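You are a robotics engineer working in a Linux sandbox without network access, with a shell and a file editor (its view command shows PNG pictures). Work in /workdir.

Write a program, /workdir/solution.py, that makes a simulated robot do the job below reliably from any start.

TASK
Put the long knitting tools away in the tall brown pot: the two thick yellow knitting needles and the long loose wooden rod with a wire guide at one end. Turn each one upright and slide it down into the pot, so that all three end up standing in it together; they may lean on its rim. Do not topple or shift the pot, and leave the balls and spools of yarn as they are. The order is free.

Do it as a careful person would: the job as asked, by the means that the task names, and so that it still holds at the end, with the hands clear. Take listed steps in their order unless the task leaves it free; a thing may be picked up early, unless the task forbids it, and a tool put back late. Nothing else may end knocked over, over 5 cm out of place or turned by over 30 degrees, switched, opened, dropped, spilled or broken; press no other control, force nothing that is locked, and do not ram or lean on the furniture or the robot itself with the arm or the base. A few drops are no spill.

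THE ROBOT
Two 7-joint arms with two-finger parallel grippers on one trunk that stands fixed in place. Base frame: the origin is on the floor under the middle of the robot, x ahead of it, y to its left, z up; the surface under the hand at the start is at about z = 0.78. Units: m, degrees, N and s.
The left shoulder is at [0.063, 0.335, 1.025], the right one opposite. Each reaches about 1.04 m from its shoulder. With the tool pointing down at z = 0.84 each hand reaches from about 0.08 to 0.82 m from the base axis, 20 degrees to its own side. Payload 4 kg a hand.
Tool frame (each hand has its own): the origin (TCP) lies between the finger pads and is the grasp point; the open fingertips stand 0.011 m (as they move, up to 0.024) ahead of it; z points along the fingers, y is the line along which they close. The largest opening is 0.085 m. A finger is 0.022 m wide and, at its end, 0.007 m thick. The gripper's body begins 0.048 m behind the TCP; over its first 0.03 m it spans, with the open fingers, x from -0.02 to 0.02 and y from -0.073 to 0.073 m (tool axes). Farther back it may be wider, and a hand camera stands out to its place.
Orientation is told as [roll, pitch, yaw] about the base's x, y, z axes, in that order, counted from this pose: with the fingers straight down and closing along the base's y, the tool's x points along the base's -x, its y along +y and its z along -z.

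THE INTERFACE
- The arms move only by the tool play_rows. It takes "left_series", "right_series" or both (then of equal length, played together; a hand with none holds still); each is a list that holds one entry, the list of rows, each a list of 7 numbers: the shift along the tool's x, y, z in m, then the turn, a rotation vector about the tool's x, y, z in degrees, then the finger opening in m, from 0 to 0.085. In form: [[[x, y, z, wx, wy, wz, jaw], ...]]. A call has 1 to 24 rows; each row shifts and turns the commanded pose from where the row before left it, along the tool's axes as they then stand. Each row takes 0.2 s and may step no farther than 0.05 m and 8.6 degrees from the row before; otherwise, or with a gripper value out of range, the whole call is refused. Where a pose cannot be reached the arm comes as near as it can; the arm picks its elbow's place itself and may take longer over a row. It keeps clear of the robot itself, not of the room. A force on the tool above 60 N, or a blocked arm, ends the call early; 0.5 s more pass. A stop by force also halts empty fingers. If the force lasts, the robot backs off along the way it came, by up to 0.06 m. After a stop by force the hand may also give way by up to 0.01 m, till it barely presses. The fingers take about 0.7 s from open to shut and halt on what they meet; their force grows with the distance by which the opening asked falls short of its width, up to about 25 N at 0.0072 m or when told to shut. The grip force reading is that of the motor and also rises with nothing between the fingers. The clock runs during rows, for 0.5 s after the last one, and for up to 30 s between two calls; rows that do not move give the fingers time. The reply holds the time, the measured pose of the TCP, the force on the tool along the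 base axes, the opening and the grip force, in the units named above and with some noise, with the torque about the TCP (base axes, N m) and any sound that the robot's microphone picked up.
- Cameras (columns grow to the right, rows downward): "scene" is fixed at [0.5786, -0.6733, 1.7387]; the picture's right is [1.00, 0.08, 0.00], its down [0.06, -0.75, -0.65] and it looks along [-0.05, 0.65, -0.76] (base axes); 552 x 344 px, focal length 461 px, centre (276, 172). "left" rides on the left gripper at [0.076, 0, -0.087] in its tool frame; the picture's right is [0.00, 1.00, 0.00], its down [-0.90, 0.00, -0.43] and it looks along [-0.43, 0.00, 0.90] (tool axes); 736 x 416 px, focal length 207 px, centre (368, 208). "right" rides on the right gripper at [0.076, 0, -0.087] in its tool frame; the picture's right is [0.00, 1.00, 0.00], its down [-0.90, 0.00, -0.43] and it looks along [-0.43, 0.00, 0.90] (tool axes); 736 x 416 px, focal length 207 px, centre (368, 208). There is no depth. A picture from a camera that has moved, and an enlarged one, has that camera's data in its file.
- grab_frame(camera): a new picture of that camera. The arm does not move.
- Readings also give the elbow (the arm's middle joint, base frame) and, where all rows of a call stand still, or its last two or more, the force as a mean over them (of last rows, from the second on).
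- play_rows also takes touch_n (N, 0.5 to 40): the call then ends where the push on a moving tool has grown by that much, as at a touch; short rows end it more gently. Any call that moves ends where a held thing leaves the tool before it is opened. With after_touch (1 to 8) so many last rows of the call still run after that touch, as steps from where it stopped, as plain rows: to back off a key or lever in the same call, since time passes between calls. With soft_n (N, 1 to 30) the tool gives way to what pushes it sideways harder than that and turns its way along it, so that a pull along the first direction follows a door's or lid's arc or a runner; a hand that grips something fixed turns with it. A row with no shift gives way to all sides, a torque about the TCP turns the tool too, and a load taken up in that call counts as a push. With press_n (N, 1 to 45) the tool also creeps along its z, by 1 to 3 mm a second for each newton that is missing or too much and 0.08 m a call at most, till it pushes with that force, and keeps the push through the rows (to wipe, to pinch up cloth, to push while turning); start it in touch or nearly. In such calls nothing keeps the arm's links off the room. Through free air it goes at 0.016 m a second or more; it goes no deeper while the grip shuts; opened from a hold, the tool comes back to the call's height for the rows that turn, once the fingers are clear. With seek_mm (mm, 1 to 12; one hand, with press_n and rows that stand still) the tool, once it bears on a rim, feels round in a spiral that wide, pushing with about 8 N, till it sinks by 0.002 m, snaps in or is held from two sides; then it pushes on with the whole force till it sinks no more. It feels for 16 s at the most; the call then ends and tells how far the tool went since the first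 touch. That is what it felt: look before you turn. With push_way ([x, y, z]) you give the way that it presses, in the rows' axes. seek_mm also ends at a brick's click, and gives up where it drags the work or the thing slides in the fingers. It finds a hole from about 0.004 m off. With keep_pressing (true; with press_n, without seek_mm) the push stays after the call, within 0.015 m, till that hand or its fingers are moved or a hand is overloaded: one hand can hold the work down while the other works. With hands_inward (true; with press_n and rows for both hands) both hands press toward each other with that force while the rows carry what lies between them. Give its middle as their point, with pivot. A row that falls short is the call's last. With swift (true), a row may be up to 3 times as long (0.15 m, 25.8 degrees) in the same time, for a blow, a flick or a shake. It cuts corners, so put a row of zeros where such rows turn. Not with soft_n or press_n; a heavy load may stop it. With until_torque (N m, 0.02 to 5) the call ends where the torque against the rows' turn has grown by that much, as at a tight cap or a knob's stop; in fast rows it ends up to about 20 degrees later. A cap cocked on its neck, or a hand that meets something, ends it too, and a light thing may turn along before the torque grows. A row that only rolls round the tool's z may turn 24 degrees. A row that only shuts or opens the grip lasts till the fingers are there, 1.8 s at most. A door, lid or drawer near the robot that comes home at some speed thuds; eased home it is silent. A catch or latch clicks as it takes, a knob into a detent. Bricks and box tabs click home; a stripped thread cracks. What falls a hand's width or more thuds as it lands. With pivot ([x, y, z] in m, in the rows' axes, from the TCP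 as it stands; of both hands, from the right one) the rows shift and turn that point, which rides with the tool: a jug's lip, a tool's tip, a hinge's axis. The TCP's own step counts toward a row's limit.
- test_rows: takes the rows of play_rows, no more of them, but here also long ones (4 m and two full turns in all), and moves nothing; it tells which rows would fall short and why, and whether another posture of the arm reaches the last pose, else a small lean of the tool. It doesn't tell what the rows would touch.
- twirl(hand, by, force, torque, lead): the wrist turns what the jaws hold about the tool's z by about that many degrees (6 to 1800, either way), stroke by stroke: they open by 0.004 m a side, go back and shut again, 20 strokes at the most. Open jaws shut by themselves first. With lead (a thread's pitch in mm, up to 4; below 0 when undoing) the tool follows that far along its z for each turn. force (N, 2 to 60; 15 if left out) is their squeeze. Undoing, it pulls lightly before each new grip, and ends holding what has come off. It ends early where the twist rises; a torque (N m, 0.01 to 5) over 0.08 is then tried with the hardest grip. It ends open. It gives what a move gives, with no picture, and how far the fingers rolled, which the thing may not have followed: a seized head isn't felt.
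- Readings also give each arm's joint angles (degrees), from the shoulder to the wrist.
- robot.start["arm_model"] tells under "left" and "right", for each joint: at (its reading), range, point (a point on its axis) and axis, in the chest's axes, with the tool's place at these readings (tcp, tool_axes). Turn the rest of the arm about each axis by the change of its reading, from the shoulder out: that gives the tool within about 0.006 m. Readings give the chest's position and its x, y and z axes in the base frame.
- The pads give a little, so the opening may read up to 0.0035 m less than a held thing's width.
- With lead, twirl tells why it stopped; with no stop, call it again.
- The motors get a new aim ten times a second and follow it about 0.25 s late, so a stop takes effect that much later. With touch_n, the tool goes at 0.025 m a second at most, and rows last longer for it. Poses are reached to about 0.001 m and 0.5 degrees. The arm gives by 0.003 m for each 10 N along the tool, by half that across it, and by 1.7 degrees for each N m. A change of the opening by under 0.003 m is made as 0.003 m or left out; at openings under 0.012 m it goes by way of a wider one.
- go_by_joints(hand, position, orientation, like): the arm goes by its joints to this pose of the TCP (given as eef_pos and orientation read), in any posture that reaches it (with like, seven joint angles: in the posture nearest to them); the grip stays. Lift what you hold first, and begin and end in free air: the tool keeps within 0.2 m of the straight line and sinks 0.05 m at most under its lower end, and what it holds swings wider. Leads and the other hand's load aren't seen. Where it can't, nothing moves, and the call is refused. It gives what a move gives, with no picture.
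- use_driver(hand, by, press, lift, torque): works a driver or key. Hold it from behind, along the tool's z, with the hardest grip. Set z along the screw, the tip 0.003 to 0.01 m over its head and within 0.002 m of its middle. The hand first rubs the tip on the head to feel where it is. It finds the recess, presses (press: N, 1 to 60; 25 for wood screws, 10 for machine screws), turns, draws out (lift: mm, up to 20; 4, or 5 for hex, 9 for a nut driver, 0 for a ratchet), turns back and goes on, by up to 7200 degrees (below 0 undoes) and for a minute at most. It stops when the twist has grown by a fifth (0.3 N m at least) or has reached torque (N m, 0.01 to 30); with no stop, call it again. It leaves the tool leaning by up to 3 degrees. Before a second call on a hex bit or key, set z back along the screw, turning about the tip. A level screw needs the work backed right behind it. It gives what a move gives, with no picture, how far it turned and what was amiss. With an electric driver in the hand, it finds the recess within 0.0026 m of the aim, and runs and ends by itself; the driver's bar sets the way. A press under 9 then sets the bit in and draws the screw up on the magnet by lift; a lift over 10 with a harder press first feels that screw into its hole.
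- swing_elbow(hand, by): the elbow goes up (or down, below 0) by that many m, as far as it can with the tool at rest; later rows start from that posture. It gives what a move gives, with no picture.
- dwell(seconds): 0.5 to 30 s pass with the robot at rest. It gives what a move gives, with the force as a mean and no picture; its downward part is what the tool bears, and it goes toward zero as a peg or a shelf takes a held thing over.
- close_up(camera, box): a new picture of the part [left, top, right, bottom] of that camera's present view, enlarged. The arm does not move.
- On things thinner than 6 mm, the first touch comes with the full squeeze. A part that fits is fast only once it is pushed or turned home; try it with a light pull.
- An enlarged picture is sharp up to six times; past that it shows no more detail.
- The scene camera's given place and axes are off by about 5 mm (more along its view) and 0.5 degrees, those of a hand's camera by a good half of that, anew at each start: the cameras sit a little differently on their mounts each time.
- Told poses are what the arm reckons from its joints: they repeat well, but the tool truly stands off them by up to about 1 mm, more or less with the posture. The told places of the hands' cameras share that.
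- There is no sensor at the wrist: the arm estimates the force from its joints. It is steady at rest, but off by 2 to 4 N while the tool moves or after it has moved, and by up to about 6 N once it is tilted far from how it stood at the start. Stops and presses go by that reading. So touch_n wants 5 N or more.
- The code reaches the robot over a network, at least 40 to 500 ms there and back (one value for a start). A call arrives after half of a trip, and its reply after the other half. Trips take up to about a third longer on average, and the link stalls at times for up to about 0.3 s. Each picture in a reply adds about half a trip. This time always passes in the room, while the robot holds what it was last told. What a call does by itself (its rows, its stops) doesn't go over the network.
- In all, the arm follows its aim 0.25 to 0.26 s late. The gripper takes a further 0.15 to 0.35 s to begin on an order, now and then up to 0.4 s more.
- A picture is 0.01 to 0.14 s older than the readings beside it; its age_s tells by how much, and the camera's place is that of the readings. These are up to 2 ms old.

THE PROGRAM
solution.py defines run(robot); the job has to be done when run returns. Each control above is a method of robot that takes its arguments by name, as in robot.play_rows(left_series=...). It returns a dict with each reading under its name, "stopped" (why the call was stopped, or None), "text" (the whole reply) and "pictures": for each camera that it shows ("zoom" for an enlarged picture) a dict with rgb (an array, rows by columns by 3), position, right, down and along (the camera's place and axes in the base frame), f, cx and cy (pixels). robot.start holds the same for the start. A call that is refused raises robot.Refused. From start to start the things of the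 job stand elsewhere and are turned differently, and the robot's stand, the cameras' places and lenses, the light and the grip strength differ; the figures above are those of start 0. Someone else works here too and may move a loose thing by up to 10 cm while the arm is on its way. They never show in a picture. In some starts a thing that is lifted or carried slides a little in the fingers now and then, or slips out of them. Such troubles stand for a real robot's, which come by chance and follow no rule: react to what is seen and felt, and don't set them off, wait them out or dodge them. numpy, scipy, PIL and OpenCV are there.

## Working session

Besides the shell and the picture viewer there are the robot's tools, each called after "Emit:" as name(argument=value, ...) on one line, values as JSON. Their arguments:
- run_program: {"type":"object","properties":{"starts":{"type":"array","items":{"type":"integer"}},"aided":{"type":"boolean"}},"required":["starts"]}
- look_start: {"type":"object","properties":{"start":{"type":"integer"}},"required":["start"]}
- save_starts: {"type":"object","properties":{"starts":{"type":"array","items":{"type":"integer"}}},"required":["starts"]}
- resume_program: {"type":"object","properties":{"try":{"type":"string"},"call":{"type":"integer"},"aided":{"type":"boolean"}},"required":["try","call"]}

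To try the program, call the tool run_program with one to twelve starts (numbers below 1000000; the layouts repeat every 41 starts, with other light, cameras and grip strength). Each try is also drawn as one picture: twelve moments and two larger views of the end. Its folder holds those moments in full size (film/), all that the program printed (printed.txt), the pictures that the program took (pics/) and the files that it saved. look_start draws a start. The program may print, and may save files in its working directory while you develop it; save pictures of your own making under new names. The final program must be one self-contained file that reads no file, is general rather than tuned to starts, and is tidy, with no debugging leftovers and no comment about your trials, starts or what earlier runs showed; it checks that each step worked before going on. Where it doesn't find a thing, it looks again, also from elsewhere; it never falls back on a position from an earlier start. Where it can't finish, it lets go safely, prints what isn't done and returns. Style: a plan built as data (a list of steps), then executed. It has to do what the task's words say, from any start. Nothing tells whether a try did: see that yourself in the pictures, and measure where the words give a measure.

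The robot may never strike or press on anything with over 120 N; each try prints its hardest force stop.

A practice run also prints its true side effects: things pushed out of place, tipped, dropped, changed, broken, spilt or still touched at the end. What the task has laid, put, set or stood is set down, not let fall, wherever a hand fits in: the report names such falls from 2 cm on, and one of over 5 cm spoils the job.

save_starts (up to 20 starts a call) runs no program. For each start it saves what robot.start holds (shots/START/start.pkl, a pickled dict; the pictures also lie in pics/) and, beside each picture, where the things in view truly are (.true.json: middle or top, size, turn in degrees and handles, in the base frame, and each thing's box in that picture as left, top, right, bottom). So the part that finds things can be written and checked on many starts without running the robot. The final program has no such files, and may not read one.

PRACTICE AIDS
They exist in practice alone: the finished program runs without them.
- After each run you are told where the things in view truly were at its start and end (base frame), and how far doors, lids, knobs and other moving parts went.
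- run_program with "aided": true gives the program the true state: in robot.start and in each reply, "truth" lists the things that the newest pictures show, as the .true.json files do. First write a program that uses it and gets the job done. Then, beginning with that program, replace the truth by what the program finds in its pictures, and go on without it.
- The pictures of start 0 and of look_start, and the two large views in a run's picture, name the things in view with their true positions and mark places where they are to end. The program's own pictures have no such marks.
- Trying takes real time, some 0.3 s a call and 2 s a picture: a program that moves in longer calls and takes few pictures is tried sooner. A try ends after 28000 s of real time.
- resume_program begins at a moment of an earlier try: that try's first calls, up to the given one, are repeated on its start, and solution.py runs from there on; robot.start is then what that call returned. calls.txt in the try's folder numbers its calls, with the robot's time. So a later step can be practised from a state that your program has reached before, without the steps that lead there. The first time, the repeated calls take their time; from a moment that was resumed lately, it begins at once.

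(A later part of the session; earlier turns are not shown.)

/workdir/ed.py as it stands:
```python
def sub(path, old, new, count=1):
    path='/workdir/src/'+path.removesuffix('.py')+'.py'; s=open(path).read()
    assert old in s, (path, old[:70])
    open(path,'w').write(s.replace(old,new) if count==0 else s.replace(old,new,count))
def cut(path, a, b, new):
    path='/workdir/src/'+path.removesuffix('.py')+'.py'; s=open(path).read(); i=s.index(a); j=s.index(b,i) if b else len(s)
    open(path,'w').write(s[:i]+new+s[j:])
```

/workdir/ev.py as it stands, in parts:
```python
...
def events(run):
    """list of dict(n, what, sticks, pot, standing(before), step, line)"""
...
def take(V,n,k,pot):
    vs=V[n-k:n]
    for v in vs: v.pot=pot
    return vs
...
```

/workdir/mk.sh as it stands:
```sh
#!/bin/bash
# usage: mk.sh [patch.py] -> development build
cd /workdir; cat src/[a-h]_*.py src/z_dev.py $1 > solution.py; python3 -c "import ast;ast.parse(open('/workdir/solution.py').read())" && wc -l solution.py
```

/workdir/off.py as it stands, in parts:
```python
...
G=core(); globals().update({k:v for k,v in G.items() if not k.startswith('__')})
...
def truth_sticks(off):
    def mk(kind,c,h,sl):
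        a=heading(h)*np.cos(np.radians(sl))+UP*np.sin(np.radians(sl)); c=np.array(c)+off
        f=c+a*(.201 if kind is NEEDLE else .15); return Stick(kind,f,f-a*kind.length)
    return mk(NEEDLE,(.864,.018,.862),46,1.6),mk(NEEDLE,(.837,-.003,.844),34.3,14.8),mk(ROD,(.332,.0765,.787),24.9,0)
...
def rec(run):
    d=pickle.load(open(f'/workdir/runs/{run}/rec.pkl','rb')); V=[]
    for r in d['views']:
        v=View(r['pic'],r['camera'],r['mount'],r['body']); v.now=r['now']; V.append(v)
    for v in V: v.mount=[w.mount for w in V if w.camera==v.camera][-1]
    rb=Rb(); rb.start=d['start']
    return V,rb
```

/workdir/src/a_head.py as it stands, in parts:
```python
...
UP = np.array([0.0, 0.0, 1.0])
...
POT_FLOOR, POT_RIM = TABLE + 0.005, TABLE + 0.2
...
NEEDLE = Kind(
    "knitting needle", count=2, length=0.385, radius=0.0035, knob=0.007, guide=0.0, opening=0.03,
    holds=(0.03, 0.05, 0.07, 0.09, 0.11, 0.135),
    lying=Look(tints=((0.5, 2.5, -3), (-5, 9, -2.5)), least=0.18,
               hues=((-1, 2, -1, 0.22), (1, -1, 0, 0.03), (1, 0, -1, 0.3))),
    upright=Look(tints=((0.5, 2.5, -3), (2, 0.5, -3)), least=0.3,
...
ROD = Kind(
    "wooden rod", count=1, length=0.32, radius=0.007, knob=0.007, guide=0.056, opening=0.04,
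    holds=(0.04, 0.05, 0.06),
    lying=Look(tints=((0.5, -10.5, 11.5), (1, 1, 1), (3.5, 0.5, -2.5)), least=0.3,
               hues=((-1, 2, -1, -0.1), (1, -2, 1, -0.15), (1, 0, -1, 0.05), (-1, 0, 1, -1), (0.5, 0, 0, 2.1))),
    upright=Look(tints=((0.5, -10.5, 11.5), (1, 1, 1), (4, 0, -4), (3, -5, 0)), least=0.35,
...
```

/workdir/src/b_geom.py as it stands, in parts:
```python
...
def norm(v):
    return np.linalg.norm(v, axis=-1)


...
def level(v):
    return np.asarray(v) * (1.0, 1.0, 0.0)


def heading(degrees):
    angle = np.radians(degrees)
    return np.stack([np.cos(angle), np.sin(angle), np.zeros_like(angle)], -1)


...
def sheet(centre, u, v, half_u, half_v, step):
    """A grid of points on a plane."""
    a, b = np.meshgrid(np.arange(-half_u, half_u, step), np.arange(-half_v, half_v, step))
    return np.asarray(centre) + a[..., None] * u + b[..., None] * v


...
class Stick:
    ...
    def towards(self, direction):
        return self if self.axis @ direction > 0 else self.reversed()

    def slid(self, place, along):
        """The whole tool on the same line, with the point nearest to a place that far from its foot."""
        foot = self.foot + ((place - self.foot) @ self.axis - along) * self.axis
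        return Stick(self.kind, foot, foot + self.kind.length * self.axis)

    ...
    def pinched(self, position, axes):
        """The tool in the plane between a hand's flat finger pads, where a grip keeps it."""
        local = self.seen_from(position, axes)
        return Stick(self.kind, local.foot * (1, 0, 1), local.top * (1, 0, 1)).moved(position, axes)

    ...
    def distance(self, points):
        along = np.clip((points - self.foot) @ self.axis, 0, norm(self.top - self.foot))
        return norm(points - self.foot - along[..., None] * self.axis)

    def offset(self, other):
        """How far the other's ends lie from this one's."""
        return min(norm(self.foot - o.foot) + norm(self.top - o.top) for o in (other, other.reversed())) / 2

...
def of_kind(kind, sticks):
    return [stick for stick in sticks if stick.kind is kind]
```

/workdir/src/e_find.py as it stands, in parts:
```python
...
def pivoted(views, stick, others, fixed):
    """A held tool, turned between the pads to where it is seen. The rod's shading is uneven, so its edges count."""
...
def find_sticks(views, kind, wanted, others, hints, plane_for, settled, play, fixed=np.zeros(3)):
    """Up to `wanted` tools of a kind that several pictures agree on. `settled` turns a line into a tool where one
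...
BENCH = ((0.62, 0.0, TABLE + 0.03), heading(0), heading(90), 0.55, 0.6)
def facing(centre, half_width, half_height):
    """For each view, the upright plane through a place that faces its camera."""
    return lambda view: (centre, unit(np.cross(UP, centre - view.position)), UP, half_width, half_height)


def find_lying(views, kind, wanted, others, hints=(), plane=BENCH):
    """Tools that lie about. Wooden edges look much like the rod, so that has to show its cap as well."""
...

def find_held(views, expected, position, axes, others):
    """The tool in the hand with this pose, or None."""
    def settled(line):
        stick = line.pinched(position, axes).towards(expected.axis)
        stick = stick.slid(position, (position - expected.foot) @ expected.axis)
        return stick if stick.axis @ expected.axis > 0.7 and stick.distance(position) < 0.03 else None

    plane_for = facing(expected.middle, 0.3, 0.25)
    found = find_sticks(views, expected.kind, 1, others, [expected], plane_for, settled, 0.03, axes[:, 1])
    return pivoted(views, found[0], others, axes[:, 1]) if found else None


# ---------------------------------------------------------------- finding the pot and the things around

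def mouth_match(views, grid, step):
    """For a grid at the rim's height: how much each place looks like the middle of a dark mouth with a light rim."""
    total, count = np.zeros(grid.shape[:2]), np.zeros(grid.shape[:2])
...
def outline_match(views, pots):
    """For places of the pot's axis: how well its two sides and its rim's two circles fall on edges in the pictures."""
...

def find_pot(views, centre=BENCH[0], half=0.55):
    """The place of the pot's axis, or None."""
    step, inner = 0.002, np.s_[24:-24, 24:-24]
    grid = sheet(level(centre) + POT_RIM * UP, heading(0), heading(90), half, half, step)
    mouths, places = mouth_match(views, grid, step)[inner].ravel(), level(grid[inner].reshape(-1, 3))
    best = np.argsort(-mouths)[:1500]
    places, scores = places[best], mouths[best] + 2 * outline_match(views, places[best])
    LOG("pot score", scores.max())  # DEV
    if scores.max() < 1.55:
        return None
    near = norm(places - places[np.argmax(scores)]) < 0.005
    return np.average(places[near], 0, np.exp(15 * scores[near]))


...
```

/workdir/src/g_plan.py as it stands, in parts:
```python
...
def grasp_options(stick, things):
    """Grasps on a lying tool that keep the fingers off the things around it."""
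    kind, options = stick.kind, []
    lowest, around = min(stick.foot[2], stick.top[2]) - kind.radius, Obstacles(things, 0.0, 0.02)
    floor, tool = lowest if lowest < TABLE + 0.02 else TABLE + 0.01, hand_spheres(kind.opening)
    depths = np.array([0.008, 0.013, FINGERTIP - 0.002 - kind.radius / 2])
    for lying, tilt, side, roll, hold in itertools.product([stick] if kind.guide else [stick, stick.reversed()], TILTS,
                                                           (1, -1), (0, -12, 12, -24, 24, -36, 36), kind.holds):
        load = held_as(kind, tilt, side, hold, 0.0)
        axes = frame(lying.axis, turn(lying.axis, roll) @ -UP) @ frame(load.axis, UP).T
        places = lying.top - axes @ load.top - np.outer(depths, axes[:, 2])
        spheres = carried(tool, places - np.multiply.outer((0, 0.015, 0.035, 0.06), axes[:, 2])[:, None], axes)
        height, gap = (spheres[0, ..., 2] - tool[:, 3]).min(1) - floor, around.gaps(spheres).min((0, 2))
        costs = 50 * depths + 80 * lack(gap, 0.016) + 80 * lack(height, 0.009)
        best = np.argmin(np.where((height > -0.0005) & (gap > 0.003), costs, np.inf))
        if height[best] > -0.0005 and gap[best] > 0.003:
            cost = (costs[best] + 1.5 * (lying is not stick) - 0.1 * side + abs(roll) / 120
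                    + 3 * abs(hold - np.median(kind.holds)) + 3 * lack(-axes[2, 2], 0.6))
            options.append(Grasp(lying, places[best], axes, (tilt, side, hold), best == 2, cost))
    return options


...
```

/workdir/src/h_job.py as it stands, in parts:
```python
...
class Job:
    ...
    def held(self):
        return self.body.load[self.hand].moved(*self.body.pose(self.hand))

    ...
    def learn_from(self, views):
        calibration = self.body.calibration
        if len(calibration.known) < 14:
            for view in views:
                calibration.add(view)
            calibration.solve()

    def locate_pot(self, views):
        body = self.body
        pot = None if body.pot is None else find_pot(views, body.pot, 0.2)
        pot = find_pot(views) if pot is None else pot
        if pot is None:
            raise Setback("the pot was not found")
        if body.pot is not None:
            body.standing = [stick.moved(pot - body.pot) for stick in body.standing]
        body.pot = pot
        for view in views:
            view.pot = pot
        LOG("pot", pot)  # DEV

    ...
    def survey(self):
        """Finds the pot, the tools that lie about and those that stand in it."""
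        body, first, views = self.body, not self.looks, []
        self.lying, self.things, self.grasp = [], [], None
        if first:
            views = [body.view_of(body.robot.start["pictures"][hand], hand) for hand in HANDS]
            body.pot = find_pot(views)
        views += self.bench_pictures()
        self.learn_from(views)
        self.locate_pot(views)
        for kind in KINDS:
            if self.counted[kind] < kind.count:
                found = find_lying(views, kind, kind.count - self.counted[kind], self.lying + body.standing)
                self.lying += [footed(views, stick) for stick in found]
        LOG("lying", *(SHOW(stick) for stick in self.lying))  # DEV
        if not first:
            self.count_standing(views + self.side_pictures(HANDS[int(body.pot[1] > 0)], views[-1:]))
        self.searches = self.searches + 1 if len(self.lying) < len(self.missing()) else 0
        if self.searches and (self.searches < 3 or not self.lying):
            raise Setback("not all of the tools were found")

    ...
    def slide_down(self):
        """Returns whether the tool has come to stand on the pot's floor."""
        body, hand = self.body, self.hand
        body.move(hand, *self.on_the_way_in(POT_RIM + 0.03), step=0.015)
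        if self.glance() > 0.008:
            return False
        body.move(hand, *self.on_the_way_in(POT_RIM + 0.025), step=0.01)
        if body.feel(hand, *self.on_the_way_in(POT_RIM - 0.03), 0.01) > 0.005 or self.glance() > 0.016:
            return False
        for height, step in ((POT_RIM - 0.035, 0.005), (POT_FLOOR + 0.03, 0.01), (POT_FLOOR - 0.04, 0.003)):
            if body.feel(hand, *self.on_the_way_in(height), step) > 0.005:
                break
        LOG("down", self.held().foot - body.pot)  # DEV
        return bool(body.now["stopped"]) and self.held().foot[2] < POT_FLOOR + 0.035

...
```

View /workdir/v/a.png

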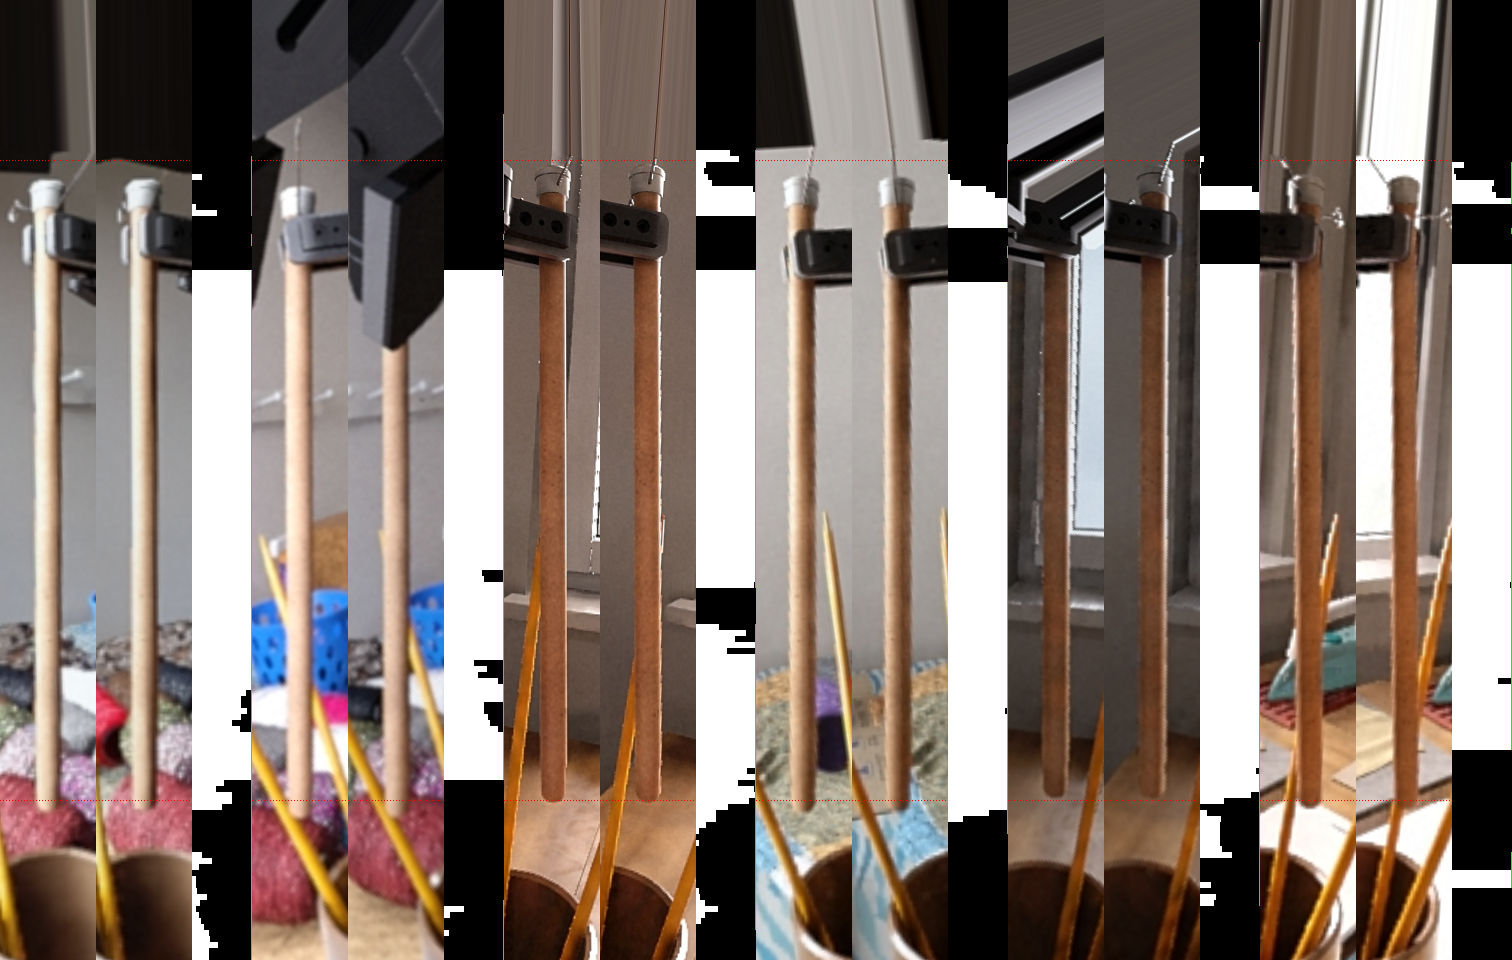

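```bash
cd /workdir; cat > e1.py <<'E'
from ed import *
cut('e_find', 'def find_held(', '# ---------------------------------------------------------------- finding the pot', '''def find_held(views, expected, position, axes, others):
    """The tool in the hand with this pose, or None. The rod's cap keeps it from sliding far."""
    def gripped(line):
        return line.pinched(position, axes).towards(expected.axis).slid(position, below)

    def settled(line):
        stick = gripped(line)
        return stick if stick.axis @ expected.axis > 0.7 and stick.distance(position) < 0.03 else None

    below, plane_for = (position - expected.foot) @ expected.axis, facing(expected.middle, 0.3, 0.25)
    for stick in find_sticks(views, expected.kind, 1, others, [expected], plane_for, settled, 0.03, axes[:, 1]):
        return pivoted(views, gripped(stick) if stick.kind is ROD else stick, others, axes[:, 1])
    return None


''')
sub('g_plan', "costs = 50 * depths + 80", "costs = 50 * depths + (0, 0, 0.6) + 80")
sub('h_job', "self.held().foot[2] < POT_FLOOR + 0.035", "self.held().foot[2] < POT_FLOOR + 0.045")
E
python3 e1.py; cat > t43.py <<'E'
from ev import *
import sys
def pot_events(run):
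    out=[]; prev=0
    for line in open(f'/workdir/runs/{run}/log.txt'):
        m=re.match(r'\[(\d+) cpu \d+\] (\w+)(.*)',line)
        if not m: continue
        n,w,rest=int(m[1]),m[2],m[3]
        if w=='pot' and 'score' in rest and not (out and out[-1][0]==n): out.append((n,n-prev if n>6 else n))
        if not (w=='pot'): prev=n
    return out
last=None
def L(*a):
    global last; last=a[-1]
G['LOG']=L; R=[]
for run in sorted(os.listdir('runs')):
    if run[:3] not in sys.argv[1:]: continue
    V,rb=rec(run); E=events(run); true=np.round((E[0]['pot']-(.44,-.16,0))/.05)*.05+(.44,-.16,0)
    for j,(n,k) in enumerate(pot_events(run)):
        vs=take(V,n,k,true); p=find_pot(vs,true+(.0007,.0011,0),0.2) if n>6 else find_pot(vs); sc=last; f=0
        if j%4==0:
            grid=sheet(level(BENCH[0])+POT_RIM*UP,heading(0),heading(90),.55,.55,.002); mm=mouth_match(vs,grid,.002)[24:-24,24:-24].ravel(); pl=level(grid[24:-24,24:-24].reshape(-1,3))
            mm[norm(pl-true)<0.08]=-1; best=np.argsort(-mm)[:1500]; f=(mm[best]+2*outline_match(vs,pl[best])).max()
        R.append((1 if p is None else norm(p-true),sc,f))
        if R[-1][0]>.005 or sc<1.7 or f>1.45: print(run,n,k,np.round(R[-1],3))
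print(np.percentile(R,[0,10,50,90,100],axis=0))
E
python3 t43.py 016 012 > o1 & python3 t43.py 014 >o2; wait; cat o1 o2
```

```text
012_start0 2 2 [0.001 2.362 1.723]
012_start10 2 2 [0.    2.463 1.981]
012_start10 15 1 [0.001 2.142 1.524]
012_start11 2 2 [0.001 2.414 1.693]
012_start11 41 1 [0.002 1.635 1.037]
012_start19 2 2 [0.001 2.41  1.663]
016_start12 2 2 [0.001 2.455 1.855]
016_start17 2 2 [0.001 2.37  1.708]
016_start17 15 1 [0.001 2.134 1.524]
016_start17 41 1 [0.004 1.896 1.62 ]
016_start18 2 2 [0.001 2.355 1.73 ]
016_start18 43 3 [0.003 2.032 1.689]
016_start18 49 1 [0.004 1.747 1.95 ]
016_start20 2 2 [0.001 2.401 1.941]
016_start20 38 1 [0.001 2.33  1.789]
016_start20 51 1 [0.    2.198 1.789]
016_start20 76 4 [0.002 2.026 1.563]
016_start21 2 2 [0.001 2.242 1.845]
016_start21 28 1 [0.001 2.213 1.727]
016_start21 54 4 [0.002 2.159 1.595]
016_start21 82 4 [0.002 2.108 1.623]
016_start22 2 2 [0.    2.368 1.768]
016_start22 15 1 [0.002 2.116 1.506]
016_start22 44 3 [0.003 1.672 0.   ]
016_start23 2 2 [0.002 2.404 1.749]
016_start23 28 1 [0.002 2.092 1.651]
016_start23 43 3 [0.003 2.397 1.775]
016_start9 2 2 [0.002 2.347 1.771]
016_start9 41 1 [0.004 1.888 1.764]
[[0.    1.635 0.   ]
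 [0.001 1.889 0.   ]
 [0.002 2.183 0.   ]
 [0.004 2.442 1.651]
 [0.004 2.596 1.981]]
014_start12 2 2 [0.    2.465 1.806]
014_start12 15 1 [0.001 2.179 1.484]
014_start12 41 1 [0.001 1.978 1.872]
014_start12 49 3 [0.002 2.206 1.697]
014_start12 55 1 [0.001 1.881 1.803]
014_start13 2 2 [0.001 2.444 1.953]
014_start13 41 1 [0.002 2.158 1.76 ]
014_start13 49 3 [0.002 2.103 1.666]
014_start14 2 2 [0.001 2.441 1.739]
014_start15 2 2 [0.001 2.298 1.832]
014_start15 28 1 [0.004 2.173 1.632]
014_start15 41 1 [0.003 2.162 1.597]
014_start15 49 3 [0.004 2.285 1.782]
014_start16 2 2 [0.001 2.397 1.778]
014_start16 41 1 [0.001 2.171 1.699]
014_start7 2 2 [0.001 2.374 1.75 ]
014_start7 28 1 [0.001 2.178 1.564]
014_start7 41 1 [0.001 2.023 1.662]
014_start8 2 2 [0.001 2.379 1.653]
014_start8 28 1 [0.003 1.678 1.099]
014_start8 41 1 [0.001 1.894 1.607]
014_start9 2 2 [0.002 2.369 1.752]
014_start9 15 1 [0.001 2.238 1.458]
[[0.    1.678 0.   ]
 [0.001 1.925 0.   ]
 [0.001 2.178 0.   ]
 [0.004 2.457 1.697]
 [0.004 2.576 1.953]]
```

```bash
cd /workdir; cat > e1.py <<'E'
from ed import *
sub('e_find', '''def find_pot(views, centre=BENCH[0], half=0.55):
    """The place of the pot's axis, or None."""
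    step, inner = 0.002, np.s_[24:-24, 24:-24]
''', '''def find_pot(views, last=None):
    """The place of the pot's axis, near where it was last or anywhere on the bench, or None."""
    centre, half, least = (BENCH[0], 0.55, 1.8) if last is None else (last, 0.18, 1.5)
    step, inner = 0.002, np.s_[24:-24, 24:-24]
''')
sub('e_find', "    if scores.max() < 1.55:", "    if scores.max() < least:")
sub('h_job', '''    def locate_pot(self, views):
        body = self.body
        pot = None if body.pot is None else find_pot(views, body.pot, 0.2)
        pot = find_pot(views) if pot is None else pot
''', '''    def locate_pot(self, views, anywhere=False):
        body = self.body
        pot = find_pot(views, None if anywhere else body.pot)
''')
sub('h_job', '''        self.learn_from(views)
        self.locate_pot(views)
''', '''        self.learn_from(views)
        self.locate_pot(views, anywhere=True)
''')
E
python3 e1.py; ./mk.sh; cat > t47.py <<'E'
from ev import *
import sys
# replay of the survey / close detection of the lying rod
for run in sorted(os.listdir('runs')):
    if run[:3] not in sys.argv[1:]: continue
    V,rb=rec(run); E=events(run); out=[]
    off=np.round((E[0]['pot']-(.44,-.16,0))/.05)*.05; T=truth_sticks(off)
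    for e in E:
        if e['what']=='lying':
            vs=take(V,e['n'],6 if e['n']==6 else 4,e['pot']); ne=of_kind(NEEDLE,e['sticks'])+e['standing']*(e['n']>6)
            f=find_lying(vs,ROD,1,[s for s in ne if s.kind is NEEDLE]); was=of_kind(ROD,e['sticks'])
            out.append(f"L{e['n']}:{[round(float(s.offset(T[2])),3) for s in f]}/{len(was)}")
        if e['what']=='close' and e['sticks'] and e['sticks'][0].kind is ROD:
            vs=take(V,e['n'],3,e['pot']); old=of_kind(ROD,e['lying'])
            f=find_lying(vs,ROD,1,e['standing'],old,(old[0].middle,heading(0),heading(90),.33,.33))
            out.append(f"C{e['n']}:{[round(float(s.offset(T[2])),3) for s in f]}")
    print(run,*out)
E
python3 t47.py 016 > o1 & python3 t47.py 014 013 >o2; wait; cat o1 o2
```

```text
1745 solution.py
016_start12 L6:[0.007]/1 L36:[0.012]/1 C42:[0.013]
016_start17 L6:[0.011]/1 C35:[0.006]
016_start18 L6:[0.007]/1 C35:[0.013]
016_start20 L6:[0.009]/1 L27:[0.01]/1 C46:[0.013] L66:[]/1 C72:[] L76:[]/1 L83:[]/0
016_start21 L6:[0.005]/1 L36:[0.005]/1 C42:[0.01] L47:[0.006]/1 L54:[0.006]/1 L61:[0.008]/1 L68:[0.006]/1 L75:[0.007]/1 L82:[0.007]/1 L89:[0.007]/1 L96:[0.008]/1
016_start22 L6:[0.01]/1 C35:[0.009] L48:[]/0
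016_start23 L6:[0.007]/1 C35:[0.016]
016_start9 L6:[0.013]/1 C35:[0.004]
013_start2 L6:[0.009]/1 L29:[]/1 C45:[0.013]
013_start3 L6:[0.006]/1 C35:[0.012]
013_start4 L6:[0.006]/1 C35:[0.011]
013_start5 L6:[0.007]/1 L29:[]/1 L39:[]/1 C55:[0.014]
013_start6 L6:[0.006]/1 L39:[]/1 L46:[]/1 L53:[]/1 C56:[0.012] L73:[]/0
013_start7 L6:[0.009]/1 C35:[0.012] L52:[]/0 L59:[]/0 L66:[]/0
013_start8 L6:[0.009]/1 L30:[]/1 L41:[]/1 L52:[]/1 L59:[]/1 L70:[]/1 L81:[]/1 L88:[]/1 L95:[]/1 C111:[0.006] L138:[]/1 C141:[0.013]
013_start9 L6:[0.014]/1 C35:[0.014] L52:[]/0 L59:[]/0 L66:[]/0 L73:[]/0 L80:[]/0
014_start12 L6:[0.008]/1 C35:[0.005] L63:[0.005]/1
014_start13 L6:[0.008]/1 C35:[0.01]
014_start14 L6:[0.01]/1 C35:[0.012]
014_start15 L6:[0.011]/1 C35:[0.015]
014_start16 L6:[0.009]/1 C35:[0.011]
014_start7 L6:[0.008]/1 C35:[0.014]
014_start8 L6:[0.008]/1 C35:[0.011]
014_start9 L6:[0.013]/1
```

```bash
cd /workdir && ls && cat mk.sh && wc -l src/*.py && cat t47.py
```

```text
__pycache__
e1.py
ed.py
ev.py
kin0.py
lg.sh
lib0.py
mk.sh
mm.py
mont.py
o1
o2
off.py
p1.py
pics
runs
shots
solution.py
src
src_bak1
src_bak2
src_bak3
start0
sv.py
t1.py
t10.py
t11.py
t12.py
t13.py
t14.py
t15.py
t16.py
t17.py
t18.py
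t19.py
t2.py
t20.py
t21.py
t22.py
t23.py
t24.py
t25.py
t26.py
t27.py
t28.py
t29.py
t3.py
t30.py
t31.py
t32.py
t33.py
t34.py
t35.py
t36.py
t37.py
t38.py
t39.py
t4.py
t40.py
t41.py
t42.py
t43.py
t44.py
t45.py
t46.py
t47.py
t5.py
t6.py
t7.py
t8.py
t9.py
tl.py
v
#!/bin/bash
# usage: mk.sh [patch.py] -> development build
cd /workdir; cat src/[a-h]_*.py src/z_dev.py $1 > solution.py; python3 -c "import ast;ast.parse(open('/workdir/solution.py').read())" && wc -l solution.py
   85 src/a_head.py
  135 src/b_geom.py
  164 src/c_arm.py
  152 src/d_view.py
  409 src/e_find.py
  186 src/f_body.py
  176 src/g_plan.py
  406 src/h_job.py
   20 src/z_collect.py
   32 src/z_dev.py
 1765 total
from ev import *
import sys
# replay of the survey / close detection of the lying rod
for run in sorted(os.listdir('runs')):
    if run[:3] not in sys.argv[1:]: continue
    V,rb=rec(run); E=events(run); out=[]
    off=np.round((E[0]['pot']-(.44,-.16,0))/.05)*.05; T=truth_sticks(off)
    for e in E:
        if e['what']=='lying':
            vs=take(V,e['n'],6 if e['n']==6 else 4,e['pot']); ne=of_kind(NEEDLE,e['sticks'])+e['standing']*(e['n']>6)
            f=find_lying(vs,ROD,1,[s for s in ne if s.kind is NEEDLE]); was=of_kind(ROD,e['sticks'])
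            out.append(f"L{e['n']}:{[round(float(s.offset(T[2])),3) for s in f]}/{len(was)}")
        if e['what']=='close' and e['sticks'] and e['sticks'][0].kind is ROD:
            vs=take(V,e['n'],3,e['pot']); old=of_kind(ROD,e['lying'])
            f=find_lying(vs,ROD,1,e['standing'],old,(old[0].middle,heading(0),heading(90),.33,.33))
            out.append(f"C{e['n']}:{[round(float(s.offset(T[2])),3) for s in f]}")
    print(run,*out)
```

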